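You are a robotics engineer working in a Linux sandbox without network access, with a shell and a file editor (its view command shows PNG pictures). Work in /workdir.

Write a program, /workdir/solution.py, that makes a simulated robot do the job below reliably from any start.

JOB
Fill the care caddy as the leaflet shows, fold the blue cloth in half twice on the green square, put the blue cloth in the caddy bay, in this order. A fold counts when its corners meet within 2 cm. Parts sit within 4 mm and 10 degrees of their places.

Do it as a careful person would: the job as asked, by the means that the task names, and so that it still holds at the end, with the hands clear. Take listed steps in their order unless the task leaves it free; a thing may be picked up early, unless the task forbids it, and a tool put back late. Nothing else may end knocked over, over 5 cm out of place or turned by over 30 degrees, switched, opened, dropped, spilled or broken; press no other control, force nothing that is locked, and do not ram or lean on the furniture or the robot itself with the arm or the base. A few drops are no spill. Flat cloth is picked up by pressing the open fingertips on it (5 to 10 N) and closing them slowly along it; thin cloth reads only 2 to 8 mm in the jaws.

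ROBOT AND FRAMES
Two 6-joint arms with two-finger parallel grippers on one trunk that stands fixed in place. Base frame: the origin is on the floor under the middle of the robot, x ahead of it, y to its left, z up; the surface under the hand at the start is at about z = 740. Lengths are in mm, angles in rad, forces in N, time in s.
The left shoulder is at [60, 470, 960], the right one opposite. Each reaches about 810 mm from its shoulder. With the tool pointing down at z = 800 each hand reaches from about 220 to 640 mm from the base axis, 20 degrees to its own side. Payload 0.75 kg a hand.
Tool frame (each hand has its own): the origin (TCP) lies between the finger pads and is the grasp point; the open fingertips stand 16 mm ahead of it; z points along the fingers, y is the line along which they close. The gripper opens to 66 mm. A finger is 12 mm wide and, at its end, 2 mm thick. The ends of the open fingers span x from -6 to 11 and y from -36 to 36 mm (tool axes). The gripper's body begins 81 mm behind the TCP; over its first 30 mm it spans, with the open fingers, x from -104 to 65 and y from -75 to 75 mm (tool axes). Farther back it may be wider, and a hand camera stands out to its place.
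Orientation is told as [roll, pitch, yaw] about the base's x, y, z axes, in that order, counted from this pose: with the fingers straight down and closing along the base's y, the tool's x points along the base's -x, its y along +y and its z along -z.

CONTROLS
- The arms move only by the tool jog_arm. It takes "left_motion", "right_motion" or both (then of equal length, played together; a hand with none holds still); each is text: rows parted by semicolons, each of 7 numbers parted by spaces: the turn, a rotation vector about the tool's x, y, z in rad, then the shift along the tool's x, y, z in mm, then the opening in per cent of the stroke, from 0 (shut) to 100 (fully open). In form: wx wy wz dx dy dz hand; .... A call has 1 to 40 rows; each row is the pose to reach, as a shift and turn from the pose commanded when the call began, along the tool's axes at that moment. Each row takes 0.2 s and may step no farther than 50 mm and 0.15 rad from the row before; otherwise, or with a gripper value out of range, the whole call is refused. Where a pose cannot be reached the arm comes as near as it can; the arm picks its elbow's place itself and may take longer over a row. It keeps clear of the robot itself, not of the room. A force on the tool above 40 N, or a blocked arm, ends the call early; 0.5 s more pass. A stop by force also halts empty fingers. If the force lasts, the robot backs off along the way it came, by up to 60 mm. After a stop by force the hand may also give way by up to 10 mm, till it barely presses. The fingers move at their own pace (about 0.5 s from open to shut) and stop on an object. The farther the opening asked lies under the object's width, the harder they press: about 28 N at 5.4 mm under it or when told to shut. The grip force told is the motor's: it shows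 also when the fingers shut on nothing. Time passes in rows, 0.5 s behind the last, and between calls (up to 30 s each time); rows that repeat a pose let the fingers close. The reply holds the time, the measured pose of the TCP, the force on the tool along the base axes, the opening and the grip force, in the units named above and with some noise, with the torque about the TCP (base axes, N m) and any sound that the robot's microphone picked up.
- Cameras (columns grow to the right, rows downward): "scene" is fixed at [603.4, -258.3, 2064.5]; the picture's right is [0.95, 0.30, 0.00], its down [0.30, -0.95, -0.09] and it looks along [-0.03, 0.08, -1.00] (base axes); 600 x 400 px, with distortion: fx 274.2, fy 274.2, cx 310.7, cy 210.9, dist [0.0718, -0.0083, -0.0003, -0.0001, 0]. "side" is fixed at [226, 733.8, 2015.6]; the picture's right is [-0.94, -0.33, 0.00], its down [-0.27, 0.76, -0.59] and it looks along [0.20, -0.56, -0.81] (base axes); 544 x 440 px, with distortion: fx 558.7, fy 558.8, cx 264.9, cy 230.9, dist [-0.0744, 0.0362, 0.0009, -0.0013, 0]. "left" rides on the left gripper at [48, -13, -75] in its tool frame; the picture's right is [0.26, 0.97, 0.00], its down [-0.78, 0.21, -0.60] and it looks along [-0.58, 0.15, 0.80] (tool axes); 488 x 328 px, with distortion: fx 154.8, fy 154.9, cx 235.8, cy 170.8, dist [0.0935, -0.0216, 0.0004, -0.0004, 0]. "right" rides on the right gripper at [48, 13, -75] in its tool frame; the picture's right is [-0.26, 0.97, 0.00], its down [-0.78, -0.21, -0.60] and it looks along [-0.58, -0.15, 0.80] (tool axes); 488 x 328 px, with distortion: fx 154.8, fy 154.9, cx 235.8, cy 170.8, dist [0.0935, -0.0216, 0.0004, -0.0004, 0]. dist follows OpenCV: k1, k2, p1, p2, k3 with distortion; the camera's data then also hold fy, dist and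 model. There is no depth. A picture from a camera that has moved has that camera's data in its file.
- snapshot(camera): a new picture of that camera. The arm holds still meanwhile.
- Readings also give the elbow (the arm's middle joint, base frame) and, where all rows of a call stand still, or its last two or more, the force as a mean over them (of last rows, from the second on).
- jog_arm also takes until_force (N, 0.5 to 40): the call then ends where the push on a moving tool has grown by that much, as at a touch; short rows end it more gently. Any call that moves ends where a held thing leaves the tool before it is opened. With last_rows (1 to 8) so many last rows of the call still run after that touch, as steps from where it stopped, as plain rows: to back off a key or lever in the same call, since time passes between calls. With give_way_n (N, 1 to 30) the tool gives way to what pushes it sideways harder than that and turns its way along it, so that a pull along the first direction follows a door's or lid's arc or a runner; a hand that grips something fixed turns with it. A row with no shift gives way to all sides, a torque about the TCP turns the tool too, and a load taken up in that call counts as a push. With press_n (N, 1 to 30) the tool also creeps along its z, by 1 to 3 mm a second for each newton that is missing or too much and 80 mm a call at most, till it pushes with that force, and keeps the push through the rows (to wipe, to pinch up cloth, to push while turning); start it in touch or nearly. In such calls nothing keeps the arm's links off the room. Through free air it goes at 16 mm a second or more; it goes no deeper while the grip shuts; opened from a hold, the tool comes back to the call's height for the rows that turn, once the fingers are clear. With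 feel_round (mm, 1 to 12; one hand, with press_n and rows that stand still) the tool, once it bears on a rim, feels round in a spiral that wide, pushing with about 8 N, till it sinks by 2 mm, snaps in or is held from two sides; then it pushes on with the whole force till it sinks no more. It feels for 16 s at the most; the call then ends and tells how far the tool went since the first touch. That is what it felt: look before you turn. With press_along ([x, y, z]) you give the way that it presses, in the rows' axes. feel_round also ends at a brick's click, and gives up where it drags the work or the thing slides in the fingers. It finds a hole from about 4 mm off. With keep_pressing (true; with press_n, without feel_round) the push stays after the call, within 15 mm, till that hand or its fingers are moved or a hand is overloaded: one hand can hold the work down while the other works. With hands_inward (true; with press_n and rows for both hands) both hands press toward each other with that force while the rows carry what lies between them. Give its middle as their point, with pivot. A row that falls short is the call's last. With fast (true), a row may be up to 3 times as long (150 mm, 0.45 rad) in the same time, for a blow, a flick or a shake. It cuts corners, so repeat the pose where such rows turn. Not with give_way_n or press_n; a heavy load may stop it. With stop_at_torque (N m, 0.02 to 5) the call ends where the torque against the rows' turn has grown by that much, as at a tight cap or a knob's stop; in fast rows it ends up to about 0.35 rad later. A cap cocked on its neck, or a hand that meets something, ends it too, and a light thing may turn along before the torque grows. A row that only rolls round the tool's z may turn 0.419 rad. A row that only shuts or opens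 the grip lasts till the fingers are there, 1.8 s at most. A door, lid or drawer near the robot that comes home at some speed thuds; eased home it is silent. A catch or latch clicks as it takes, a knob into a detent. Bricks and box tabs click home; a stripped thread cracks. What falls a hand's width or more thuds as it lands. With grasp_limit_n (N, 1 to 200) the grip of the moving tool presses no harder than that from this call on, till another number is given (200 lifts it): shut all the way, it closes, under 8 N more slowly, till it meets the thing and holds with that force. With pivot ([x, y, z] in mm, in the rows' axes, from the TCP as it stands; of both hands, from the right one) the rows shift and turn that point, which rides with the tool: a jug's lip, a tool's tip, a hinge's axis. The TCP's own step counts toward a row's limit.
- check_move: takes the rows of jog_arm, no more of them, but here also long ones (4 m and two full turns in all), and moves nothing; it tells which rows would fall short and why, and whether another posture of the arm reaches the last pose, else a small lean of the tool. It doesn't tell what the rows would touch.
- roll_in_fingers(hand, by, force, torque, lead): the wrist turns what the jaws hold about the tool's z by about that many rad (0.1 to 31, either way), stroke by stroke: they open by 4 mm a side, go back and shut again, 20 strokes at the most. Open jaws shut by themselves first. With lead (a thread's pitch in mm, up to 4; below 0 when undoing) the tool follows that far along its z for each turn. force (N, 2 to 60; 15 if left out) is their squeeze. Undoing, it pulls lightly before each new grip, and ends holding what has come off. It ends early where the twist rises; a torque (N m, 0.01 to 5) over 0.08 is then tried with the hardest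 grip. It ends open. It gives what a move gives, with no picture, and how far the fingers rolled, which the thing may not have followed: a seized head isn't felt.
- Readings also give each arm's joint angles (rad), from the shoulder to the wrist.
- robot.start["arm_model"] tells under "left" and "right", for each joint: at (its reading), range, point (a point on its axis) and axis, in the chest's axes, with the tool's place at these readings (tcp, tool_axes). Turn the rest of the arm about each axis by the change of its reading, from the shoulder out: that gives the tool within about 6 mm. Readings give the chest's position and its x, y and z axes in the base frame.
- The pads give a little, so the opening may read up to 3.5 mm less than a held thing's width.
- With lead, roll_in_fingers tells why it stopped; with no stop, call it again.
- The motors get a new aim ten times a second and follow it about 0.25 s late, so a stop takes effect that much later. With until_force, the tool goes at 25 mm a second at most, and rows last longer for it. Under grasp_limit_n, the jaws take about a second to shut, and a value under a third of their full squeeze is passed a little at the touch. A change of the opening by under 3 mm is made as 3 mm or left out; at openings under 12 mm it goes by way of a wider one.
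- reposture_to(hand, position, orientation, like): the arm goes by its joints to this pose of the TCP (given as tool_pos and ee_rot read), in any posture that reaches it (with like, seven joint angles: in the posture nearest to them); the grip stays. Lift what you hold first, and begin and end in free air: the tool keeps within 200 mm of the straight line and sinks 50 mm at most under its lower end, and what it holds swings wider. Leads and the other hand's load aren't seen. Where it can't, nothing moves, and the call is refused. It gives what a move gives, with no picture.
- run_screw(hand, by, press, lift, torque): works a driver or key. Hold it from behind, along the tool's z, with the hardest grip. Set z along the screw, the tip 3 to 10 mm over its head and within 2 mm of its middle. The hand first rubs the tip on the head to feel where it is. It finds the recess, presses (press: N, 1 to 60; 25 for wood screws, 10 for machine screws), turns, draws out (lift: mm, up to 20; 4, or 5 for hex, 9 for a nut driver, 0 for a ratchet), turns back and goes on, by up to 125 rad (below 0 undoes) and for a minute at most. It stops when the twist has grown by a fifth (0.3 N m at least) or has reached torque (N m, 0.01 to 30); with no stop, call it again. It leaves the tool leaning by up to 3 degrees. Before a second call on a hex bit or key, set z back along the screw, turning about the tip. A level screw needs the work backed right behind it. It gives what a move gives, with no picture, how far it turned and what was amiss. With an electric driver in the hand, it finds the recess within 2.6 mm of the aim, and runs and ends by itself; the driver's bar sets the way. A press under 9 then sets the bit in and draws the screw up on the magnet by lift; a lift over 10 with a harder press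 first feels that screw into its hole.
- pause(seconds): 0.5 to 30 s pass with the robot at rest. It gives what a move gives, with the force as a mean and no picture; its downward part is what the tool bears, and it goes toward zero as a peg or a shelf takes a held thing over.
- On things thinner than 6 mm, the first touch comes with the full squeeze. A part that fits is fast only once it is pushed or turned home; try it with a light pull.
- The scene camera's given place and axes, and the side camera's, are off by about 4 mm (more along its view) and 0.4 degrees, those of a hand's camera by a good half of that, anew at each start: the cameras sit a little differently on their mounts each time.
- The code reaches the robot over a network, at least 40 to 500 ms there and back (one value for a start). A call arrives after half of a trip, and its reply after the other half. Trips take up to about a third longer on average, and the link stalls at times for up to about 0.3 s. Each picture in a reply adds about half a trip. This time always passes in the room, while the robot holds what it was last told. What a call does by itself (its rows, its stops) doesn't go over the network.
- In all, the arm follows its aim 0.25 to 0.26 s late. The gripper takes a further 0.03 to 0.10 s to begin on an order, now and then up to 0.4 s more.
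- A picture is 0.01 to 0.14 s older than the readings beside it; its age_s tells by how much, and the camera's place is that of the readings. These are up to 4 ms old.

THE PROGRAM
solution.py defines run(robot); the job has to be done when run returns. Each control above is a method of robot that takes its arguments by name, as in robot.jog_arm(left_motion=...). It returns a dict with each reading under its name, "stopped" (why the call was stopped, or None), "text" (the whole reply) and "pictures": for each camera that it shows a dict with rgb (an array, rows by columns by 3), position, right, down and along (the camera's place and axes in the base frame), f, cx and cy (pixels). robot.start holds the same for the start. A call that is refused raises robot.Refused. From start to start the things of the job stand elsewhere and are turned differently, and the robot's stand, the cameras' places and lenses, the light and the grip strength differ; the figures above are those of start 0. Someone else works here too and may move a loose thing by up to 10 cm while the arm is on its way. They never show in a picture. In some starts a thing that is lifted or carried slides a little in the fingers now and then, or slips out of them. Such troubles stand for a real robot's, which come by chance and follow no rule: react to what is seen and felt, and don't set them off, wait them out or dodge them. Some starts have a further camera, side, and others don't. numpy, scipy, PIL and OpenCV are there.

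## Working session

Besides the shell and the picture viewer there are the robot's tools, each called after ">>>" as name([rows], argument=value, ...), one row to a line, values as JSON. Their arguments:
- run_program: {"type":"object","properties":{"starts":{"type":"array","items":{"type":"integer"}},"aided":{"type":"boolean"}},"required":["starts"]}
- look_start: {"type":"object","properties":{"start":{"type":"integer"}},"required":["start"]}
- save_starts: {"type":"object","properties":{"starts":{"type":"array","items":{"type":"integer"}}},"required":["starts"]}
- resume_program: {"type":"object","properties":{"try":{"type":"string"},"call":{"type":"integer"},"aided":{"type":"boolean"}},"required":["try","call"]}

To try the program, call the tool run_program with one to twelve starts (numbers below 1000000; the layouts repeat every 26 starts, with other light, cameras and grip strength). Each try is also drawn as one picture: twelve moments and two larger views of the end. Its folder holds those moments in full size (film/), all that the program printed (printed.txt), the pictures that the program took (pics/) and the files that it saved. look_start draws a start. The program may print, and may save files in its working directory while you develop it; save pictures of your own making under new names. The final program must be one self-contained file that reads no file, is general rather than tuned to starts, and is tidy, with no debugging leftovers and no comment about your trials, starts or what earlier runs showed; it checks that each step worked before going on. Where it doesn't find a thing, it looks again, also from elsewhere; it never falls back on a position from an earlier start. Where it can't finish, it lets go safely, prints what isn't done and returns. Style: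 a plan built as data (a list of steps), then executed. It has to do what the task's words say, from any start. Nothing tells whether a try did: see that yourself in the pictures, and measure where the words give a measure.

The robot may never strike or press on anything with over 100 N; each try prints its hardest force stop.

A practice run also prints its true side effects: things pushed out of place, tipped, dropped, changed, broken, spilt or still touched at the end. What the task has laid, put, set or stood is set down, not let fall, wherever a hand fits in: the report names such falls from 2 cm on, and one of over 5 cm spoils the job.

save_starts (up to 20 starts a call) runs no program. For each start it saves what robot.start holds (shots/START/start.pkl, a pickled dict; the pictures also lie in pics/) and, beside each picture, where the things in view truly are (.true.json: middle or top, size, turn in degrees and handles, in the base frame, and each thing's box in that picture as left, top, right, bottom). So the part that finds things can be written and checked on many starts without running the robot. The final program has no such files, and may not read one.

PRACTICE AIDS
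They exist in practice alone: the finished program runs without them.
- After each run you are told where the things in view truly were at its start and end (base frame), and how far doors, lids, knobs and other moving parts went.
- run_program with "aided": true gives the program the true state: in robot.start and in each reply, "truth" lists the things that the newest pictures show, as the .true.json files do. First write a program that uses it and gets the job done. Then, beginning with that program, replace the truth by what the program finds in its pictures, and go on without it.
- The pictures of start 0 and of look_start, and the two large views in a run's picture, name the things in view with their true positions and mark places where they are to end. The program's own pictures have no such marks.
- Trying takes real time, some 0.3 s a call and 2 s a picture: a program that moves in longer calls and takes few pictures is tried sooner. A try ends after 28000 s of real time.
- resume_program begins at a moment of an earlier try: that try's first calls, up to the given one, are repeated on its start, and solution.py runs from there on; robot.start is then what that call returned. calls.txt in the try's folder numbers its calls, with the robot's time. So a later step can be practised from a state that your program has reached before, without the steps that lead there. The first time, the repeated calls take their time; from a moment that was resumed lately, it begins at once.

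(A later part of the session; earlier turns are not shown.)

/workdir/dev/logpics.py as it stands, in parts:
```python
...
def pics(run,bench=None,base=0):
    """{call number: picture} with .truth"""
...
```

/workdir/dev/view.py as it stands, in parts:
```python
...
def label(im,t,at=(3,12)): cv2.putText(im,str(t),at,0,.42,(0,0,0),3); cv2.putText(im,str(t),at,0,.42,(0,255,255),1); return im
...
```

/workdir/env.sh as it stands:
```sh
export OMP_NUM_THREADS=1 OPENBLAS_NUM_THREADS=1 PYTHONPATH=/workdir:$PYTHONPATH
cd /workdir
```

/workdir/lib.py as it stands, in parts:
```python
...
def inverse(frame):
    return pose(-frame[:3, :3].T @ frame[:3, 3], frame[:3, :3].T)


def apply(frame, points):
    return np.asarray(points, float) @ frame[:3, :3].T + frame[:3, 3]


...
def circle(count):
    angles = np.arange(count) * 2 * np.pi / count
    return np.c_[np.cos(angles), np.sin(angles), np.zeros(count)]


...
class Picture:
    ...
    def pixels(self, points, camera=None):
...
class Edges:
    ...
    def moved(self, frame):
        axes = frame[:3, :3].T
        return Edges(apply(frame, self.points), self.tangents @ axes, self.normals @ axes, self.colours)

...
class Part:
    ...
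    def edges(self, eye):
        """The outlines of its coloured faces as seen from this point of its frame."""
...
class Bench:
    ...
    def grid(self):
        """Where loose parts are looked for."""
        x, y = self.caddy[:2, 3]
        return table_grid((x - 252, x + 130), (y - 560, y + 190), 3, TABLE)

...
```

>>> run_program(starts=[0,1,2,3,4,6,7,10,12,16,17,22], aided=true)

```text
start 0: the program ran to its end; ended at 531 s after 361 calls; force stops 0; side effects: none; picture: runs/043_start0/film.png
truly, at the start (base frame, mm): grease tub middle [353.0, 278.0, 764.0], turned -93.0 degrees; oil bottle middle [391.0, -51.0, 786.0], turned -162.0 degrees; red nozzle brush middle [297.0, -61.0, 793.0], turned -71.0 degrees; yellow nozzle brush middle [362.0, -158.0, 795.0], turned -90.0 degrees; purple nozzle brush middle [375.0, 31.0, 793.0], turned -76.0 degrees; grease tub lid middle [324.0, 187.0, 746.0], turned 103.0 degrees; oil bottle cap middle [316.0, -163.0, 749.0], turned -60.0 degrees; blue cloth middle [496.0, -157.0, 741.0], its own corners [[338.0, -28.0, 741.0], [365.0, -307.0, 741.0], [647.0, -282.0, 741.0], [617.0, -3.0, 743.0]], 100% lying open; green square top [577.0, -515.0, 740.0], turned 90.0 degrees; caddy bay top [512.0, 100.0, 744.0], turned 90.0 degrees; care caddy middle [512.0, 155.0, 750.0], turned -90.0 degrees
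truly, at the end (base frame, mm): grease tub middle [560.0, 271.0, 768.0], turned -93.0 degrees; oil bottle middle [470.0, 273.0, 789.0], turned 64.0 degrees; red nozzle brush middle [575.0, 216.0, 797.0], turned -82.0 degrees; yellow nozzle brush middle [513.0, 216.0, 797.0], turned 114.0 degrees; purple nozzle brush middle [454.0, 216.0, 797.0], turned -101.0 degrees; grease tub lid middle [560.0, 271.0, 791.0], turned 115.0 degrees; oil bottle cap middle [470.0, 273.0, 827.0], turned -138.0 degrees; blue cloth middle [496.0, -157.0, 741.0], its own corners [[339.0, -28.0, 741.0], [365.0, -307.0, 741.0], [647.0, -282.0, 741.0], [617.0, -3.0, 743.0]], 100% lying open; green square top [577.0, -515.0, 740.0], turned 90.0 degrees; caddy bay top [514.0, 100.0, 744.0], turned 90.0 degrees; care caddy middle [514.0, 155.0, 750.0], turned -90.0 degrees; caddy leaflet middle [850.0, 68.0, 873.0], turned -95.0 degrees
calibrated on 17 pictures; 83% of the left camera's edges fit, 75% of the right camera's edges fit
tub 2/0/0 lid 2/0/0 bot 1/0/0 cap 1/0/0 red 1/0/0 yel 1/0/0 pur 0/0/0
calls 361 wall 427 cpu 29

start 1: the program ran to its end; ended at 665 s after 338 calls; force stops 0; side effects: none; picture: runs/043_start1/film.png
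truly, at the start (base frame, mm): grease tub middle [318.0, 280.0, 764.0], turned 23.0 degrees; oil bottle middle [314.0, 113.0, 785.0], turned -151.0 degrees; red nozzle brush middle [277.0, -146.0, 793.0], turned -61.0 degrees; yellow nozzle brush middle [325.0, -76.0, 793.0], turned -124.0 degrees; purple nozzle brush middle [327.0, 33.0, 793.0], turned -76.0 degrees; grease tub lid middle [275.0, 195.0, 746.0], turned 81.0 degrees; oil bottle cap middle [294.0, -17.0, 749.0], turned 88.0 degrees; blue cloth middle [452.0, -188.0, 741.0], its own corners [[265.0, -106.0, 741.0], [363.0, -365.0, 741.0], [630.0, -271.0, 741.0], [529.0, -8.0, 743.0]], 100% lying open; green square top [527.0, -515.0, 740.0], turned 90.0 degrees; caddy bay top [462.0, 100.0, 744.0], turned 90.0 degrees; care caddy middle [462.0, 155.0, 750.0], turned -90.0 degrees
truly, at the end (base frame, mm): grease tub middle [506.0, 273.0, 768.0], turned 12.0 degrees; oil bottle middle [418.0, 272.0, 789.0], turned -127.0 degrees; red nozzle brush middle [277.0, -146.0, 793.0], turned -61.0 degrees; yellow nozzle brush middle [325.0, -76.0, 793.0], turned -124.0 degrees; purple nozzle brush middle [268.0, 243.0, 793.0], turned 140.0 degrees; grease tub lid middle [506.0, 273.0, 791.0], turned 93.0 degrees; oil bottle cap middle [418.0, 272.0, 827.0], turned -97.0 degrees; blue cloth middle [452.0, -188.0, 741.0], its own corners [[265.0, -106.0, 741.0], [363.0, -365.0, 741.0], [630.0, -271.0, 741.0], [529.0, -8.0, 743.0]], 100% lying open; green square top [527.0, -515.0, 740.0], turned 90.0 degrees; caddy bay top [462.0, 100.0, 744.0], turned 90.0 degrees; care caddy middle [462.0, 155.0, 750.0], turned -90.0 degrees
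truly, parts that move: white spares box right front ear turns from 90 (shut) to 0 (open) degrees: -0 at the start, -0 to -0 on the way, -0 at the end
calibrated on 17 pictures; 86% of the left camera's edges fit, 75% of the right camera's edges fit
looking again, since the red is not where it was
looking again, since the red is not where it was
looking again, since the red is not where it was
looking again, since the red is not where it was
looking again, since the red is not where it was
looking again, since the red is not where it was
looking again, since the red is not where it was
looking again, since the red is not where it was
looking again, since the red is not where it was
Traceback (most recent call last):
  File "/workdir/dev/wrap.py", line 35, in g
  File "solution.py", line 10, in run
  File "/workdir/lib.py", line 1466, in fill
lib.Trouble: the red could not be brought to its place
calls 338 wall 502 cpu 52

start 2: the program ran to its end; ended at 428 s after 272 calls; force stops 0; side effects: none; picture: runs/043_start2/film.png
truly, at the start (base frame, mm): grease tub middle [373.0, 237.0, 764.0], turned 151.0 degrees; oil bottle middle [304.0, 66.0, 785.0], turned 139.0 degrees; red nozzle brush middle [290.0, -78.0, 793.0], turned -102.0 degrees; yellow nozzle brush middle [313.0, -134.0, 793.0], turned -98.0 degrees; purple nozzle brush middle [417.0, -84.0, 795.0], turned -79.0 degrees; grease tub lid middle [318.0, 147.0, 746.0], turned -174.0 degrees; oil bottle cap middle [352.0, 51.0, 749.0], turned -167.0 degrees; blue cloth middle [545.0, -183.0, 741.0], its own corners [[396.0, -41.0, 741.0], [402.0, -319.0, 741.0], [685.0, -320.0, 741.0], [678.0, -40.0, 743.0]], 100% lying open; green square top [577.0, -565.0, 740.0], turned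 90.0 degrees; caddy bay top [512.0, 50.0, 744.0], turned 90.0 degrees; care caddy middle [512.0, 105.0, 750.0], turned -90.0 degrees
truly, at the end (base frame, mm): grease tub middle [557.0, 222.0, 768.0], turned 140.0 degrees; oil bottle middle [468.0, 222.0, 789.0], turned 141.0 degrees; red nozzle brush middle [572.0, 166.0, 797.0], turned -55.0 degrees; yellow nozzle brush middle [513.0, 166.0, 797.0], turned -14.0 degrees; purple nozzle brush middle [453.0, 166.0, 797.0], turned 6.0 degrees; grease tub lid middle [557.0, 222.0, 791.0], turned -138.0 degrees; oil bottle cap middle [468.0, 222.0, 827.0], turned 73.0 degrees; blue cloth middle [545.0, -183.0, 741.0], its own corners [[396.0, -41.0, 741.0], [402.0, -319.0, 741.0], [685.0, -320.0, 741.0], [678.0, -40.0, 743.0]], 100% lying open; green square top [577.0, -565.0, 740.0], turned 90.0 degrees; caddy bay top [513.0, 50.0, 744.0], turned 90.0 degrees; care caddy middle [512.0, 105.0, 750.0], turned -90.0 degrees; caddy leaflet middle [872.0, 12.0, 873.0], turned -88.0 degrees
truly, parts that move: white spares box right front ear turns from 90 (shut) to 0 (open) degrees: -0 at the start, -0 to -0 on the way, -0 at the end
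calibrated on 17 pictures; 73% of the left camera's edges fit, 71% of the right camera's edges fit
/workdir/lib.py:1023: RuntimeWarning: divide by zero encountered in scalar divide
  darkest = picture.sample(picture.rgb, patches).mean((1, 2)).min() / np.median(picture.sample(picture.rgb, body))
tub 1/0/0 lid 1/0/0 bot 1/0/0 cap 1/0/0 red 0/0/0 yel 1/0/0 pur 1/0/0
calls 272 wall 362 cpu 24

start 3: the program ran to its end; ended at 484 s after 335 calls; force stops 0; side effects: none; picture: runs/043_start3/film.png
truly, at the start (base frame, mm): grease tub middle [311.0, 142.0, 764.0], turned -124.0 degrees; oil bottle middle [391.0, -232.0, 785.0], turned 50.0 degrees; red nozzle brush middle [348.0, -130.0, 793.0], turned -111.0 degrees; yellow nozzle brush middle [337.0, -313.0, 793.0], turned -102.0 degrees; purple nozzle brush middle [382.0, -90.0, 793.0], turned -91.0 degrees; grease tub lid middle [307.0, 19.0, 746.0], turned 144.0 degrees; blue cloth middle [551.0, -256.0, 745.0], its own corners [[380.0, -168.0, 741.0], [443.0, -418.0, 741.0], [718.0, -354.0, 741.0], [635.0, -87.0, 744.0]], 99% lying open; green square top [577.0, -665.0, 740.0], turned 90.0 degrees; caddy bay top [512.0, -50.0, 744.0], turned 90.0 degrees; care caddy middle [512.0, 5.0, 750.0], turned -90.0 degrees
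truly, at the end (base frame, mm): grease tub middle [561.0, 114.0, 768.0], turned -111.0 degrees; oil bottle middle [472.0, 114.0, 789.0], turned 111.0 degrees; red nozzle brush middle [577.0, 58.0, 797.0], turned -61.0 degrees; yellow nozzle brush middle [516.0, 59.0, 797.0], turned -57.0 degrees; purple nozzle brush middle [457.0, 58.0, 797.0], turned -44.0 degrees; grease tub lid middle [561.0, 114.0, 791.0], turned 168.0 degrees; blue cloth middle [551.0, -257.0, 744.0], its own corners [[380.0, -164.0, 741.0], [443.0, -419.0, 741.0], [718.0, -354.0, 741.0], [635.0, -89.0, 745.0]], 99% lying open; green square top [577.0, -665.0, 740.0], turned 90.0 degrees; caddy bay top [517.0, -58.0, 744.0], turned 90.0 degrees; care caddy middle [517.0, -3.0, 750.0], turned -90.0 degrees; caddy leaflet middle [818.0, -150.0, 873.0], turned -75.0 degrees
truly, parts that move: white spares box right front ear turns from 90 (shut) to 0 (open) degrees: -0 at the start, -0 to -0 on the way, -0 at the end; white spares box right side turns from 90 (shut) to 0 (open) degrees: -0 at the start, -0 to -0 on the way, -0 at the end; white spares box inner wall turns from 90 (shut) to 0 (open) degrees: -0 at the start, -0 to -0 on the way, -0 at the end; white spares box wall top turns from 90 (shut) to 0 (open) degrees: -0 at the start, -0 to -0 on the way, -0 at the end; white spares box front wall turns from 90 (shut) to 0 (open) degrees: -0 at the start, -0 to -0 on the way, -0 at the end
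calibrated on 17 pictures; 82% of the left camera's edges fit, 79% of the right camera's edges fit
SKIP cap
RETRY yellow [ 2.5 -2.9 15.7]
RETRY yellow [ 2.1 -0.3 15.6]
RETRY yellow [ 0.4 -0.8 15.8]
FELT [-4.4 -0.2  2.8] [-2.6  1.5 -0.5]
tub 1/0/0 lid 1/0/0 bot 1/0/0 cap ? red 0/0/0 yel 1/0/0 pur 0/0/0
calls 335 wall 394 cpu 29

start 4: the program ran to its end; ended at 625 s after 417 calls; force stops 0; side effects: none; picture: runs/043_start4/film.png
truly, at the start (base frame, mm): grease tub middle [367.0, 28.0, 764.0], turned -104.0 degrees; oil bottle middle [392.0, -140.0, 786.0], turned 179.0 degrees; red nozzle brush middle [344.0, -177.0, 793.0], turned -105.0 degrees; yellow nozzle brush middle [366.0, -239.0, 750.0], turned -28.0 degrees; purple nozzle brush middle [425.0, -86.0, 793.0], turned -86.0 degrees; grease tub lid middle [307.0, 176.0, 746.0], turned 113.0 degrees; oil bottle cap middle [300.0, -16.0, 749.0], turned 131.0 degrees; blue cloth middle [523.0, -220.0, 741.0], its own corners [[343.0, -123.0, 741.0], [422.0, -391.0, 741.0], [694.0, -316.0, 741.0], [613.0, -47.0, 743.0]], 100% lying open; green square top [577.0, -565.0, 740.0], turned 90.0 degrees; caddy bay top [512.0, 50.0, 744.0], turned 90.0 degrees; care caddy middle [512.0, 105.0, 750.0], turned -90.0 degrees
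truly, at the end (base frame, mm): grease tub middle [558.0, 224.0, 768.0], turned -127.0 degrees; oil bottle middle [469.0, 223.0, 789.0], turned 73.0 degrees; red nozzle brush middle [572.0, 168.0, 797.0], turned -21.0 degrees; yellow nozzle brush middle [514.0, 167.0, 797.0], turned 66.0 degrees; purple nozzle brush middle [454.0, 168.0, 797.0], turned -3.0 degrees; grease tub lid middle [558.0, 224.0, 791.0], turned 125.0 degrees; oil bottle cap middle [469.0, 223.0, 827.0], turned -133.0 degrees; blue cloth middle [523.0, -220.0, 741.0], its own corners [[343.0, -123.0, 741.0], [422.0, -391.0, 741.0], [694.0, -316.0, 741.0], [613.0, -47.0, 743.0]], 100% lying open; green square top [577.0, -565.0, 740.0], turned 90.0 degrees; caddy bay top [513.0, 51.0, 744.0], turned 90.0 degrees; care caddy middle [513.0, 106.0, 750.0], turned -90.0 degrees; caddy leaflet middle [786.0, -59.0, 873.0], turned -79.0 degrees
truly, parts that move: white spares box right front ear turns from 90 (shut) to 0 (open) degrees: -0 at the start, -0 to -0 on the way, -0 at the end
calibrated on 17 pictures; 71% of the left camera's edges fit, 63% of the right camera's edges fit
looking again, since the yellow lies the other way round
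tub 0/0/0 lid 0/0/0 bot 1/0/0 cap 1/0/0 red 1/0/0 yel 1/0/0 pur 1/0/0
calls 417 wall 480 cpu 33

start 6: the program ran to its end; ended at 656 s after 351 calls; force stops 0; side effects: none; picture: runs/043_start6/film.png
truly, at the start (base frame, mm): grease tub middle [408.0, 188.0, 764.0], turned 80.0 degrees; oil bottle middle [362.0, -4.0, 785.0], turned -60.0 degrees; red nozzle brush middle [419.0, -105.0, 793.0], turned -71.0 degrees; yellow nozzle brush middle [472.0, -296.0, 794.0], turned -117.0 degrees; purple nozzle brush middle [435.0, -13.0, 793.0], turned -76.0 degrees; grease tub lid middle [394.0, 106.0, 746.0], turned 2.0 degrees; oil bottle cap middle [393.0, -175.0, 749.0], turned 119.0 degrees; blue cloth middle [567.0, -298.0, 741.0], its own corners [[461.0, -121.0, 741.0], [394.0, -394.0, 741.0], [667.0, -466.0, 741.0], [733.0, -193.0, 743.0]], 100% lying open; green square top [627.0, -615.0, 740.0], turned 90.0 degrees; caddy bay top [562.0, 0.0, 744.0], turned 90.0 degrees; care caddy middle [562.0, 55.0, 750.0], turned -90.0 degrees
truly, at the end (base frame, mm): grease tub middle [610.0, 171.0, 768.0], turned 91.0 degrees; oil bottle middle [519.0, 172.0, 789.0], turned -61.0 degrees; red nozzle brush middle [419.0, -105.0, 793.0], turned -71.0 degrees; yellow nozzle brush middle [472.0, -296.0, 794.0], turned -117.0 degrees; purple nozzle brush middle [435.0, -13.0, 793.0], turned -76.0 degrees; grease tub lid middle [610.0, 171.0, 791.0], turned 25.0 degrees; oil bottle cap middle [519.0, 172.0, 828.0], turned -126.0 degrees; blue cloth middle [567.0, -298.0, 741.0], its own corners [[461.0, -121.0, 741.0], [394.0, -394.0, 741.0], [667.0, -466.0, 741.0], [733.0, -193.0, 743.0]], 100% lying open; green square top [627.0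, -615.0, 740.0], turned 90.0 degrees; caddy bay top [563.0, -1.0, 744.0], turned 90.0 degrees; care caddy middle [563.0, 54.0, 750.0], turned -90.0 degrees
truly, parts that move: white spares box right front ear turns from 90 (shut) to 0 (open) degrees: -0 at the start, -0 to -0 on the way, -0 at the end
calibrated on 17 pictures; 88% of the left camera's edges fit, 81% of the right camera's edges fit
/workdir/lib.py:1023: RuntimeWarning: divide by zero encountered in scalar divide
  darkest = picture.sample(picture.rgb, patches).mean((1, 2)).min() / np.median(picture.sample(picture.rgb, body))
RETRY cap [ 2.1 -1.5  1.5]
RETRY cap [ 1.5 -0.7  2. ]
looking again, since there is no way to take hold of the red
looking again, since there is no way to take hold of the red
looking again, since there is no way to take hold of the red
looking again, since there is no way to take hold of the red
looking again, since there is no way to take hold of the red
looking again, since there is no way to take hold of the red
looking again, since there is no way to take hold of the red
looking again, since there is no way to take hold of the red
looking again, since there is no way to take hold of the red
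Traceback (most recent call last):
  File "/workdir/dev/wrap.py", line 35, in g
  File "solution.py", line 10, in run
  File "/workdir/lib.py", line 1466, in fill
lib.Trouble: the red could not be brought to its place
calls 351 wall 592 cpu 158

start 7: the program ran to its end; ended at 501 s after 341 calls; force stops 0; side effects: none; picture: runs/043_start7/film.png
truly, at the start (base frame, mm): grease tub middle [356.0, 228.0, 764.0], turned 39.0 degrees; oil bottle middle [407.0, 60.0, 785.0], turned 23.0 degrees; red nozzle brush middle [392.0, -102.0, 793.0], turned -92.0 degrees; yellow nozzle brush middle [427.0, -226.0, 793.0], turned -94.0 degrees; purple nozzle brush middle [388.0, -36.0, 793.0], turned -79.0 degrees; grease tub lid middle [385.0, 130.0, 746.0], turned -162.0 degrees; oil bottle cap middle [409.0, -152.0, 749.0], turned 113.0 degrees; blue cloth middle [618.0, -195.0, 741.0], its own corners [[468.0, -53.0, 741.0], [476.0, -334.0, 741.0], [759.0, -332.0, 741.0], [752.0, -51.0, 743.0]], 100% lying open; green square top [627.0, -565.0, 740.0], turned 90.0 degrees; caddy bay top [562.0, 50.0, 744.0], turned 90.0 degrees; care caddy middle [562.0, 105.0, 750.0], turned -90.0 degrees
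truly, at the end (base frame, mm): grease tub middle [609.0, 222.0, 768.0], turned 63.0 degrees; oil bottle middle [520.0, 222.0, 789.0], turned 49.0 degrees; red nozzle brush middle [624.0, 166.0, 797.0], turned -158.0 degrees; yellow nozzle brush middle [564.0, 166.0, 797.0], turned 2.0 degrees; purple nozzle brush middle [505.0, 166.0, 797.0], turned -31.0 degrees; grease tub lid middle [609.0, 222.0, 791.0], turned -138.0 degrees; oil bottle cap middle [520.0, 222.0, 827.0], turned 53.0 degrees; blue cloth middle [618.0, -195.0, 741.0], its own corners [[468.0, -53.0, 741.0], [476.0, -334.0, 741.0], [759.0, -332.0, 741.0], [752.0, -51.0, 743.0]], 100% lying open; green square top [627.0, -565.0, 740.0], turned 90.0 degrees; caddy bay top [563.0, 50.0, 744.0], turned 90.0 degrees; care caddy middle [564.0, 105.0, 750.0], turned -90.0 degrees; caddy leaflet middle [905.0, 13.0, 873.0], turned -92.0 degrees
truly, parts that move: white spares box right front ear turns from 90 (shut) to 0 (open) degrees: -0 at the start, -0 to -0 on the way, -0 at the end
calibrated on 17 pictures; 88% of the left camera's edges fit, 78% of the right camera's edges fit
tub 1/0/0 lid 1/0/0 bot 1/0/0 cap 1/0/0 red 0/0/0 yel 0/0/0 pur 1/0/0
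calls 341 wall 414 cpu 30

start 10: the program ran to its end; ended at 618 s after 415 calls; force stops 0; side effects: none; picture: runs/043_start10/film.png
truly, at the start (base frame, mm): grease tub middle [362.0, 130.0, 764.0], turned -94.0 degrees; oil bottle middle [348.0, -52.0, 785.0], turned -64.0 degrees; red nozzle brush middle [386.0, -117.0, 793.0], turned -94.0 degrees; yellow nozzle brush middle [408.0, -353.0, 794.0], turned -81.0 degrees; purple nozzle brush middle [385.0, -251.0, 795.0], turned -106.0 degrees; grease tub lid middle [342.0, 35.0, 746.0], turned -141.0 degrees; oil bottle cap middle [329.0, -261.0, 749.0], turned -69.0 degrees; blue cloth middle [495.0, -314.0, 741.0], its own corners [[327.0, -195.0, 741.0], [376.0, -472.0, 741.0], [655.0, -427.0, 741.0], [606.0, -152.0, 743.0]], 100% lying open; green square top [577.0, -665.0, 740.0], turned 90.0 degrees; caddy bay top [512.0, -50.0, 744.0], turned 90.0 degrees; care caddy middle [512.0, 5.0, 750.0], turned -90.0 degrees
truly, at the end (base frame, mm): grease tub middle [558.0, 122.0, 768.0], turned -105.0 degrees; oil bottle middle [468.0, 121.0, 789.0], turned -41.0 degrees; red nozzle brush middle [573.0, 65.0, 797.0], turned -106.0 degrees; yellow nozzle brush middle [513.0, 65.0, 797.0], turned -33.0 degrees; purple nozzle brush middle [452.0, 65.0, 797.0], turned -46.0 degrees; grease tub lid middle [558.0, 122.0, 791.0], turned -117.0 degrees; oil bottle cap middle [468.0, 121.0, 827.0], turned 61.0 degrees; blue cloth middle [495.0, -314.0, 741.0], its own corners [[327.0, -195.0, 741.0], [376.0, -472.0, 741.0], [655.0, -427.0, 741.0], [606.0, -152.0, 743.0]], 100% lying open; green square top [577.0, -665.0, 740.0], turned 90.0 degrees; caddy bay top [512.0,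 -51.0, 744.0], turned 90.0 degrees; care caddy middle [512.0, 4.0, 750.0], turned -90.0 degrees
truly, parts that move: white spares box right front ear turns from 90 (shut) to 0 (open) degrees: -0 at the start, -0 to -0 on the way, -0 at the end; white spares box right side turns from 90 (shut) to 0 (open) degrees: -0 at the start, -0 to -0 on the way, -0 at the end; white spares box inner wall turns from 90 (shut) to 0 (open) degrees: -0 at the start, -0 to -0 on the way, -0 at the end; white spares box front wall turns from 90 (shut) to 0 (open) degrees: -0 at the start, -0 to -0 on the way, -0 at the end
calibrated on 17 pictures; 89% of the left camera's edges fit, 63% of the right camera's edges fit
RETRY bottle [ 0.5 -0.  23.7]
RETRY cap [ 1.4 -2.2  1.5]
RETRY cap [ 1.3 -1.   1.9]
tub 1/0/0 lid 1/0/0 bot 1/0/0 cap 1/0/0 red 1/0/0 yel 1/0/0 pur 0/0/0
calls 415 wall 484 cpu 29

start 12: the program ran to its end; ended at 565 s after 381 calls; force stops 0; side effects: none; picture: runs/043_start12/film.png
truly, at the start (base frame, mm): grease tub middle [298.0, 169.0, 764.0], turned -73.0 degrees; oil bottle middle [391.0, -270.0, 785.0], turned 157.0 degrees; red nozzle brush middle [343.0, -78.0, 793.0], turned -88.0 degrees; yellow nozzle brush middle [323.0, -185.0, 793.0], turned -106.0 degrees; purple nozzle brush middle [387.0, -172.0, 793.0], turned -119.0 degrees; grease tub lid middle [355.0, -19.0, 746.0], turned -107.0 degrees; oil bottle cap middle [380.0, 77.0, 749.0], turned 75.0 degrees; blue cloth middle [563.0, -228.0, 742.0], its own corners [[436.0, -85.0, 779.0], [402.0, -344.0, 741.0], [683.0, -383.0, 741.0], [714.0, -105.0, 750.0]], 100% lying open; green square top [577.0, -615.0, 740.0], turned 90.0 degrees; caddy bay top [512.0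, 0.0, 744.0], turned 90.0 degrees; care caddy middle [512.0, 55.0, 750.0], turned -90.0 degrees
truly, at the end (base frame, mm): grease tub middle [567.0, 170.0, 768.0], turned -61.0 degrees; oil bottle middle [477.0, 171.0, 789.0], turned -154.0 degrees; red nozzle brush middle [581.0, 114.0, 797.0], turned -76.0 degrees; yellow nozzle brush middle [522.0, 115.0, 797.0], turned -9.0 degrees; purple nozzle brush middle [461.0, 114.0, 797.0], turned -107.0 degrees; grease tub lid middle [567.0, 170.0, 791.0], turned -135.0 degrees; oil bottle cap middle [477.0, 171.0, 827.0], turned -140.0 degrees; blue cloth middle [563.0, -228.0, 742.0], its own corners [[435.0, -98.0, 779.0], [402.0, -344.0, 741.0], [683.0, -383.0, 741.0], [714.0, -105.0, 750.0]], 100% lying open; green square top [577.0, -615.0, 740.0], turned 90.0 degrees; caddy bay top [521.0, -2.0, 744.0], turned 90.0 degrees; care caddy middle [521.0, 53.0, 750.0], turned -90.0 degrees; caddy leaflet middle [794.0, -35.0, 873.0], turned -76.0 degrees
truly, parts that move: white spares box right front ear turns from 90 (shut) to 0 (open) degrees: -0 at the start, -0 to -0 on the way, -0 at the end; white spares box right side turns from 90 (shut) to 0 (open) degrees: -0 at the start, -0 to -0 on the way, -0 at the end; white spares box inner wall turns from 90 (shut) to 0 (open) degrees: -0 at the start, -0 to -0 on the way, -0 at the end
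calibrated on 17 pictures; 86% of the left camera's edges fit, 76% of the right camera's edges fit
looking again, since the lid is not where it was
RETRY yellow [ 1.5 -1.9 17.2]
RETRY yellow [ 1.9  0.1 22.3]
RETRY yellow [ 1.4 -0.4 17.6]
FELT [10.  -1.4 14.3] [-9.1  8.7  8.5]
RETRY yellow [10.  -1.4 14.3]
FELT [ 3.9 -0.9  0.2] [ 4.  -4.4  8.9]
tub 1/0/0 lid 1/0/0 bot 1/0/0 cap 1/0/0 red 0/0/0 yel 1/0/0 pur 0/0/0
calls 381 wall 462 cpu 35

start 16: the program ran to its end; ended at 644 s after 352 calls; force stops 0; side effects: none; picture: runs/043_start16/film.png
truly, at the start (base frame, mm): grease tub middle [307.0, 170.0, 764.0], turned -95.0 degrees; oil bottle middle [326.0, 60.0, 785.0], turned 105.0 degrees; red nozzle brush middle [300.0, -132.0, 750.0], turned -97.0 degrees; yellow nozzle brush middle [315.0, -161.0, 793.0], turned -89.0 degrees; purple nozzle brush middle [373.0, -90.0, 795.0], turned -91.0 degrees; grease tub lid middle [373.0, 167.0, 746.0], turned -103.0 degrees; oil bottle cap middle [386.0, -11.0, 749.0], turned -147.0 degrees; blue cloth middle [500.0, -215.0, 741.0], its own corners [[366.0, -60.0, 741.0], [344.0, -338.0, 741.0], [626.0, -365.0, 741.0], [646.0, -85.0, 743.0]], 100% lying open; green square top [577.0, -565.0, 740.0], turned 90.0 degrees; caddy bay top [512.0, 50.0, 744.0], turned 90.0 degrees; care caddy middle [512.0, 105.0, 750.0], turned -90.0 degrees
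truly, at the end (base frame, mm): grease tub middle [560.0, 221.0, 768.0], turned -95.0 degrees; oil bottle middle [470.0, 221.0, 789.0], turned 117.0 degrees; red nozzle brush middle [575.0, 165.0, 797.0], turned 90.0 degrees; yellow nozzle brush middle [515.0, 165.0, 797.0], turned 114.0 degrees; purple nozzle brush middle [455.0, 165.0, 797.0], turned -43.0 degrees; grease tub lid middle [560.0, 221.0, 791.0], turned -126.0 degrees; oil bottle cap middle [470.0, 221.0, 827.0], turned 105.0 degrees; blue cloth middle [500.0, -215.0, 741.0], its own corners [[366.0, -60.0, 741.0], [344.0, -338.0, 741.0], [626.0, -365.0, 741.0], [646.0, -85.0, 743.0]], 100% lying open; green square top [577.0, -565.0, 740.0], turned 90.0 degrees; caddy bay top [514.0, 49.0, 744.0], turned 90.0 degrees; care caddy middle [514.0, 104.0, 750.0], turned -90.0 degrees; caddy leaflet middle [764.0, -45.0, 873.0], turned -97.0 degrees
truly, parts that move: white spares box right front ear turns from 90 (shut) to 0 (open) degrees: -0 at the start, -0 to -0 on the way, -0 at the end
calibrated on 17 pictures; 86% of the left camera's edges fit, 78% of the right camera's edges fit
tub 1/0/0 lid 1/0/0 bot 1/0/0 cap 1/0/0 red 1/0/0 yel 1/0/0 pur 1/0/0
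calls 352 wall 479 cpu 29

start 17: the program ran to its end; ended at 634 s after 349 calls; force stops 0; side effects: none; picture: runs/043_start17/film.png
truly, at the start (base frame, mm): grease tub middle [304.0, 247.0, 764.0], turned -153.0 degrees; oil bottle middle [340.0, 52.0, 785.0], turned 85.0 degrees; red nozzle brush middle [304.0, -119.0, 793.0], turned -68.0 degrees; yellow nozzle brush middle [351.0, -175.0, 793.0], turned -68.0 degrees; purple nozzle brush middle [365.0, -14.0, 793.0], turned -91.0 degrees; grease tub lid middle [341.0, 133.0, 746.0], turned -138.0 degrees; oil bottle cap middle [418.0, -79.0, 749.0], turned 69.0 degrees; blue cloth middle [518.0, -222.0, 741.0], its own corners [[336.0, -131.0, 741.0], [422.0, -394.0, 741.0], [692.0, -310.0, 741.0], [601.0, -47.0, 743.0]], 100% lying open; green square top [577.0, -565.0, 740.0], turned 90.0 degrees; caddy bay top [512.0, 50.0, 744.0], turned 90.0 degrees; care caddy middle [512.0, 105.0, 750.0], turned -90.0 degrees
truly, at the end (base frame, mm): grease tub middle [556.0, 222.0, 768.0], turned -143.0 degrees; oil bottle middle [468.0, 223.0, 789.0], turned 121.0 degrees; red nozzle brush middle [574.0, 166.0, 797.0], turned -54.0 degrees; yellow nozzle brush middle [513.0, 165.0, 797.0], turned 16.0 degrees; purple nozzle brush middle [452.0, 165.0, 797.0], turned -67.0 degrees; grease tub lid middle [556.0, 222.0, 791.0], turned -102.0 degrees; oil bottle cap middle [468.0, 223.0, 827.0], turned 49.0 degrees; blue cloth middle [518.0, -222.0, 741.0], its own corners [[335.0, -130.0, 741.0], [422.0, -394.0, 741.0], [692.0, -310.0, 741.0], [601.0, -47.0, 743.0]], 100% lying open; green square top [577.0, -565.0, 740.0], turned 90.0 degrees; caddy bay top [513.0, 49.0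, 744.0], turned 90.0 degrees; care caddy middle [513.0, 104.0, 750.0], turned -90.0 degrees; caddy leaflet middle [769.0, -63.0, 873.0], turned -99.0 degrees
truly, parts that move: white spares box right front ear turns from 90 (shut) to 0 (open) degrees: -0 at the start, -0 to -0 on the way, -0 at the end
calibrated on 17 pictures; 76% of the left camera's edges fit, 78% of the right camera's edges fit
looking again, since the tub is not where it was
tub 2/0/0 lid 2/0/0 bot 1/0/0 cap 1/0/0 red 1/0/0 yel 0/0/0 pur 1/0/0
calls 349 wall 466 cpu 35

start 22: the program ran to its end; ended at 581 s after 380 calls; force stops 0; side effects: none; picture: runs/043_start22/film.png
truly, at the start (base frame, mm): grease tub middle [336.0, 130.0, 764.0], turned -117.0 degrees; oil bottle middle [392.0, -167.0, 785.0], turned 82.0 degrees; red nozzle brush middle [312.0, -181.0, 793.0], turned -58.0 degrees; yellow nozzle brush middle [423.0, -288.0, 793.0], turned -127.0 degrees; purple nozzle brush middle [391.0, -46.0, 793.0], turned -90.0 degrees; grease tub lid middle [315.0, 24.0, 746.0], turned 40.0 degrees; oil bottle cap middle [420.0, -123.0, 749.0], turned 135.0 degrees; blue cloth middle [571.0, -254.0, 741.0], its own corners [[433.0, -103.0, 741.0], [418.0, -373.0, 741.0], [699.0, -402.0, 741.0], [714.0, -122.0, 750.0]], 100% lying open; green square top [577.0, -615.0, 740.0], turned 90.0 degrees; caddy bay top [512.0, 0.0, 744.0], turned 90.0 degrees; care caddy middle [512.0, 55.0, 750.0], turned -90.0 degrees
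truly, at the end (base frame, mm): grease tub middle [557.0, 173.0, 768.0], turned -93.0 degrees; oil bottle middle [469.0, 173.0, 789.0], turned 118.0 degrees; red nozzle brush middle [573.0, 116.0, 797.0], turned -34.0 degrees; yellow nozzle brush middle [513.0, 116.0, 797.0], turned -55.0 degrees; purple nozzle brush middle [453.0, 116.0, 797.0], turned -126.0 degrees; grease tub lid middle [557.0, 173.0, 791.0], turned 124.0 degrees; oil bottle cap middle [469.0, 173.0, 827.0], turned 49.0 degrees; blue cloth middle [571.0, -254.0, 741.0], its own corners [[433.0, -103.0, 741.0], [418.0, -373.0, 741.0], [699.0, -402.0, 741.0], [714.0, -122.0, 750.0]], 100% lying open; green square top [577.0, -615.0, 740.0], turned 90.0 degrees; caddy bay top [512.0, 0.0, 744.0], turned 90.0 degrees; care caddy middle [512.0, 55.0, 750.0], turned -90.0 degrees; caddy leaflet middle [801.0, -85.0, 873.0], turned -73.0 degrees
truly, parts that move: white spares box right front ear turns from 90 (shut) to 0 (open) degrees: -0 at the start, -0 to -0 on the way, -0 at the end; white spares box right side turns from 90 (shut) to 0 (open) degrees: -0 at the start, -0 to -0 on the way, -0 at the end; white spares box inner wall turns from 90 (shut) to 0 (open) degrees: -0 at the start, -0 to -0 on the way, -0 at the end
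calibrated on 17 pictures; 85% of the left camera's edges fit, 79% of the right camera's edges fit
tub 0/0/0 lid 0/0/0 bot 2/0/0 cap 2/0/0 red 1/0/0 yel 1/0/0 pur 1/0/0
calls 380 wall 454 cpu 32
```

```bash
cd /workdir; f(){ grep -v "step gap" runs/043_start$1/full.txt; }; echo == 1; f 1 | sed -n '/checkpoint .* cap/,$p' | head -24;  grep survey runs/043_start1/full.txt | head -4; echo == 6; sed -n '/move cap left/,/checkpoint/p' runs/043_start6/full.txt | tail -52 | cut -c1-70; echo == 12; f 12 | grep -B4 -A3 "looking again"; echo == 17; f 17 | grep -B4 -A3 "looking again"
```

```text
== 1
== checkpoint 207 cap
  move red left cost 65 [520.1 219.1 744. ] tilt 20
   refit red 0.26
looking again, since the red is not where it was
  survey tub 1.0 lid 1.1 bot 1.3 cap 1.4 red 2.5 yel 2.2 pur 1.9
  move red left cost 65 [520.1 219.1 744. ] tilt 20
   refit red 0.00
looking again, since the red is not where it was
  survey tub 1.0 lid 1.1 bot 1.3 cap 1.4 red 2.4 yel 2.1 pur 1.9
  move red left cost 65 [520.1 219.1 744. ] tilt 20
   refit red 0.00
looking again, since the red is not where it was
  survey tub 1.0 lid 1.1 bot 1.3 cap 1.4 red 2.3 yel 2.1 pur 2.1
  move red left cost 65 [520.1 219.1 744. ] tilt 20
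   refit red 0.00
looking again, since the red is not where it was
  survey tub 1.0 lid 1.1 bot 1.3 cap 1.4 red 2.5 yel 2.4 pur 1.9
  move red left cost 65 [520.1 219.1 744. ] tilt 20
   refit red 0.00
looking again, since the red is not where it was
  survey tub 1.0 lid 1.1 bot 1.3 cap 1.4 red 2.6 yel 2.2 pur 1.7
  move red left cost 65 [520.1 219.1 744. ] tilt 20
   refit red 0.00
looking again, since the red is not where it was
  survey tub 0.9 lid 1.3 bot 3.1 cap 3.0 red 3.5 yel 3.8 pur 2.6
  survey tub 1.0 lid 1.1 bot 1.3 cap 1.4 red 2.5 yel 2.2 pur 1.9
  survey tub 1.0 lid 1.1 bot 1.3 cap 1.4 red 2.4 yel 2.1 pur 1.9
  survey tub 1.0 lid 1.1 bot 1.3 cap 1.4 red 2.3 yel 2.1 pur 2.1
== 6
      step gap 6.3 lag 1.1 [0.7 0.4] [-2.   2.2  3.6]
      step gap 1.4 lag 0.2 [-0.3  0.5] [-1.8  3.   4.1]
      step gap -0.9 lag 0.0 [-0.5  0.1] [-4.4  5.6  4.1]
   settled True [-0.5  0.1 23.1]
      step gap 31.0 lag 0.0 [ 0.8 -1. ] [-6.8  8.1  4.1]
      step gap 27.2 lag 0.2 [ 0.6 -0.7] [-6.4  8.2  4.2]
      step gap 24.1 lag 1.0 [-0.2 -0.5] [-6.2  7.9  4. ]
      step gap 20.4 lag 1.4 [ 0.6 -1.1] [-5.7  8.3  4.7]
      step gap 18.1 lag 3.1 [ 0.7 -0.8] [-2.5  3.8  4.3]
      step gap 14.6 lag 3.6 [ 0.1 -0.1] [-1.9  0.8  4.2]
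      step gap 14.1 lag 7.0 [ 1.2 -1.3] [-3.6  3.3  6.4]
      step gap 13.6 lag 10.6 [ 1.9 -1.4] [-5.5  6.5  9.5]
      step gap 13.5 lag 14.5 [ 2.1 -1.5] [-4.3  6.6 11.4]
   lowered [ 2.1 -1.5  1.5] [-4.3  6.6 11.4]
RETRY cap [ 2.1 -1.5  1.5]
      TRUE [ 1.  -0.8] foot [814.0, 840.0] tilt 4
   refit cap 0.91
   in hand [ 0.   0.1 -0.2] [ 0.  -0.5  0.1]
   caddy 0.52 [ 0.1 -0.9 -0.8] [0.1 0.1 0.1]
   settled True [ 0.1  0.  25. ]
      step gap 38.1 lag 5.2 [ 0.8 -0.7] [-1.   1.6  1.9]
      step gap 37.7 lag 8.8 [ 0.9 -0.8] [-6.3  8.6  3.4]
      step gap 33.9 lag 8.9 [-0.4 -0.1] [-3.5  5.7  4. ]
      step gap 31.3 lag 10.3 [-0.2 -1.8] [-5.9  6.1  4.3]
      step gap 27.2 lag 10.3 [ 0.3 -0.3] [-6.2  8.2  4.1]
      step gap 23.0 lag 10.0 [0.5 0.1] [-6.6  9.3  4.5]
      step gap 21.5 lag 12.5 [ 1.8 -2.4] [-3.4  2.3  3.1]
      step gap 16.5 lag 11.5 [0.1 0.4] [-2.   3.4  2.5]
      step gap 14.3 lag 13.4 [ 1.  -0.7] [-4.1  3.6  4.4]
      step gap 14.0 lag 17.1 [ 1.5 -0.7] [-6.1  8.   9.1]
   lowered [ 1.5 -0.7  2. ] [-6.1  8.   9.1]
RETRY cap [ 1.5 -0.7  2. ]
      TRUE [ 1.  -0.8] foot [814.0, 841.0] tilt 4
   refit cap 0.94
   in hand [-0.   0.1 -0.1] [ 0.  -0.3  0. ]
   caddy 0.53 [-0.3  0.3 -0.7] [0.1 0.  0. ]
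   settled True [-0.1  0.4 23.5]
      step gap 37.3 lag 5.8 [0.3 0.7] [-4.6  5.3  2.4]
      step gap 34.7 lag 7.1 [ 0.9 -0.3] [-6.2  7.2  3.3]
      step gap 33.2 lag 9.7 [ 0.8 -1. ] [-2.   2.5  3.9]
      step gap 26.9 lag 7.4 [-0.1  0.8] [-6.5  9.1  3.8]
      step gap 24.9 lag 9.3 [ 0.2 -0.2] [-5.9  6.4  4.1]
      step gap 20.6 lag 9.1 [ 0.3 -0.8] [-4.7  7.4  4.9]
      step gap 17.3 lag 9.8 [ 0.  -0.3] [-6.1  7.3  4.4]
      step gap 14.4 lag 10.9 [ 0.3 -0.4] [-6.2  8.   5.9]
      step gap 13.9 lag 14.3 [ 1.6 -1.5] [-6.4  7.2  8.2]
      step gap 13.6 lag 18.0 [ 1.6 -1.2] [-3.9  7.4  9. ]
   lowered [ 1.6 -1.2  1.6] [-3.9  7.4  9. ]
   refit cap 0.51
   seen [ 1.  -0.2  1.5] 1.5472459443758253
      TRUE [1.  0.2] foot [815.0, 840.0] tilt 0
== checkpoint 254 cap
== 12
== checkpoint 75 tub
  move lid left cost 35 [552.4 171.9 784. ] tilt 10
   refit lid 0.81
   refit lid 0.00
looking again, since the lid is not where it was
  survey tub 1.3 lid 1.1 bot 3.4 cap 1.8 red 3.3 yel 3.5 pur 2.7
  move lid left cost 28 [552.4 171.9 784. ] tilt 0
   refit lid 0.92
== 17
== checkpoint 38 calibrated
  survey tub 1.6 lid 0.8 bot 3.2 cap 1.4 red 1.0 yel 1.2 pur 1.8
  move tub left cost 31 [561.3 224.8 744. ] tilt 0
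   refit tub 0.00
looking again, since the tub is not where it was
  survey tub 2.3 lid 0.5 bot 2.9 cap 1.0 red 1.1 yel 1.3 pur 1.6
  move tub left cost 32 [561.3 224.8 744. ] tilt 0
   refit tub 0.67
```

```bash
cd /workdir; . ./env.sh; cat > t.py <<'E'
from dev.logpics import *
ims=[]
b=ck('043_start1',207); P=pics('043_start1',ck('043_start1',207)); r=b.parts['red']
for n in [n for n in P if n>207][:1]+[n for n in P if n>225][:1]:
    p=P[n]; im=bgr(p)
    for u in p.pixels(r.edges(apply(inverse(r.pose),p.eye)).moved(r.pose).points): cv2.circle(im,tuple(u.round().astype(int).tolist()),0,(255,0,0),-1)
    ims.append(label(im,n))
for s in (3,12):
    ims.append(cv2.imread(f'runs/043_start{s}/shots.png'))
    sh=ims.pop(); k=[i for i in range(12)]
    tiles=[sh[262*(i//5):262*(i//5)+260,332*(i%5):332*(i%5)+330] for i in range(5*(sh.shape[0]//262))]
    tiles=[t for t in tiles if t.max()>0]
    ims+=[cv2.resize(t[40:220,40:310],(488,328)) for t in tiles[-6:-3]]
grid(ims,4)
E
python t.py; for s in 3 12; do sed -n '/move yellow left/,/checkpoint/p' runs/043_start$s/full.txt | grep -v "step gap\|refit"| cut -c1-90 | head -30; done
```

```text
  move yellow left cost 37 [511.5  68.  744. ] tilt 10
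   before closing [-0.4  0.8  0.2]
   width 18.4
   in hand [ 0.5 -0.  -0.3] [ 0.3  4.  -0.1]
   caddy 0.38 [ 1.  -1.4 -0.4] [-0.2  0.1 -0.1]
   settled False [ 0.2 -0.8 16.1]
   lowered [ 2.5 -2.9 15.7] [-0.7  0.3  7.3]
RETRY yellow [ 2.5 -2.9 15.7]
      TRUE [ 1.  -2.2] foot [760.0, 867.0] tilt 2
   in hand [ 4.8  0.1 -0.8] [ 0.2  6.9 -0.1]
   caddy 0.41 [ 0.6  0.1 -0.5] [-0.2  0.1  0.2]
   settled False [ 0.3  1.6 15.5]
   lowered [ 2.1 -0.3 15.6] [-12.2  12.7   2.6]
RETRY yellow [ 2.1 -0.3 15.6]
      TRUE [ 0.  -0.2] foot [758.0, 868.0] tilt 7
   in hand [ 3.9 -0.  -1. ] [ 0.1  6.1 -0. ]
   caddy 0.42 [ 1.3 -1.2 -1. ] [-0.1  0.   0.1]
   settled False [-1.1  0.4 17.2]
   lowered [ 0.4 -0.8 15.8] [0.1 0.4 3.1]
RETRY yellow [ 0.4 -0.8 15.8]
      TRUE [-2.   0.8] foot [758.0, 868.0] tilt 14
   in hand [-0.2  0.1 -0.1] [ 0.1 -0.2 -0.1]
   caddy 0.33 [-1.7  0.   0.4] [ 0.1 -0.  -1.3]
   settled True [-0.5  0.2 14.1]
   lowered [ 0.8 -0.8 13.5] [ 2.5 -1.5  5.4]
   [298] stopped in row 2 (left hand): it sank and bears again, or is held from two sides;
FELT [-4.4 -0.2  2.8] [-2.6  1.5 -0.5]
   seen [-0.1 -3.3  1.7] 1.32098986629395
      TRUE [0.  0.8] foot [744.0, 851.0] tilt 0
== checkpoint 303 yellow
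  move yellow left cost 72 [508.9 114.8 744. ] tilt 40
   before closing [-1.  -0.   0.2]
   width 18.4
   in hand [ 1.8  0.  -0.3] [ 0.1 -0.9 -0.1]
   caddy 0.41 [-0.3  0.4 -1. ] [ 0.4 -0.1  0.3]
   settled True [-0.1 -0.4 17.8]
   lowered [ 1.5 -1.9 17.2] [-1.2  1.2  6.4]
RETRY yellow [ 1.5 -1.9 17.2]
      TRUE [2.  0.8] foot [759.0, 867.0] tilt 1
   in hand [ 0.1 -0.1 -0.4] [ 0.   0.8 -0. ]
   caddy 0.46 [ 0.5 -0.4 -0.8] [ 0.3 -0.1 -0.2]
   settled True [ 0.5 -0.1 21.2]
   lowered [ 1.9  0.1 22.3] [-7.3  8.2  4.1]
RETRY yellow [ 1.9  0.1 22.3]
      TRUE [4.  1.8] foot [764.0, 871.0] tilt 1
   in hand [ 0.2  0.  -0.2] [ 0.1  0.4 -0.1]
   caddy 0.42 [ 0.  -0.3 -0.5] [ 0.3 -0.1  0. ]
   settled False [ 0.7  0.  19.8]
   lowered [ 1.4 -0.4 17.6] [-8.7 10.1  9.6]
RETRY yellow [ 1.4 -0.4 17.6]
      TRUE [3.  0.8] foot [760.0, 867.0] tilt 0
   in hand [-0.7  0.   0.4] [ 0.   0.4 -0. ]
   caddy 0.45 [-0.2  0.3 -0.9] [ 0.3 -0.1 -0.1]
   settled False [ 0.3 -0.4 22.1]
   lowered [ 2.2 -0.8 23.2] [-0.2  0.6  1.7]
   [304] None ['the left tool went since the first touch: [6.4, 0.8, -3.4]']
FELT [10.  -1.4 14.3] [-9.1  8.7  8.5]
RETRY yellow [10.  -1.4 14.3]
      TRUE [10.  -0.2] foot [760.0, 867.0] tilt 1
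   in hand [-2.2 -0.  -2. ] [ 0. -1. -0.]
```

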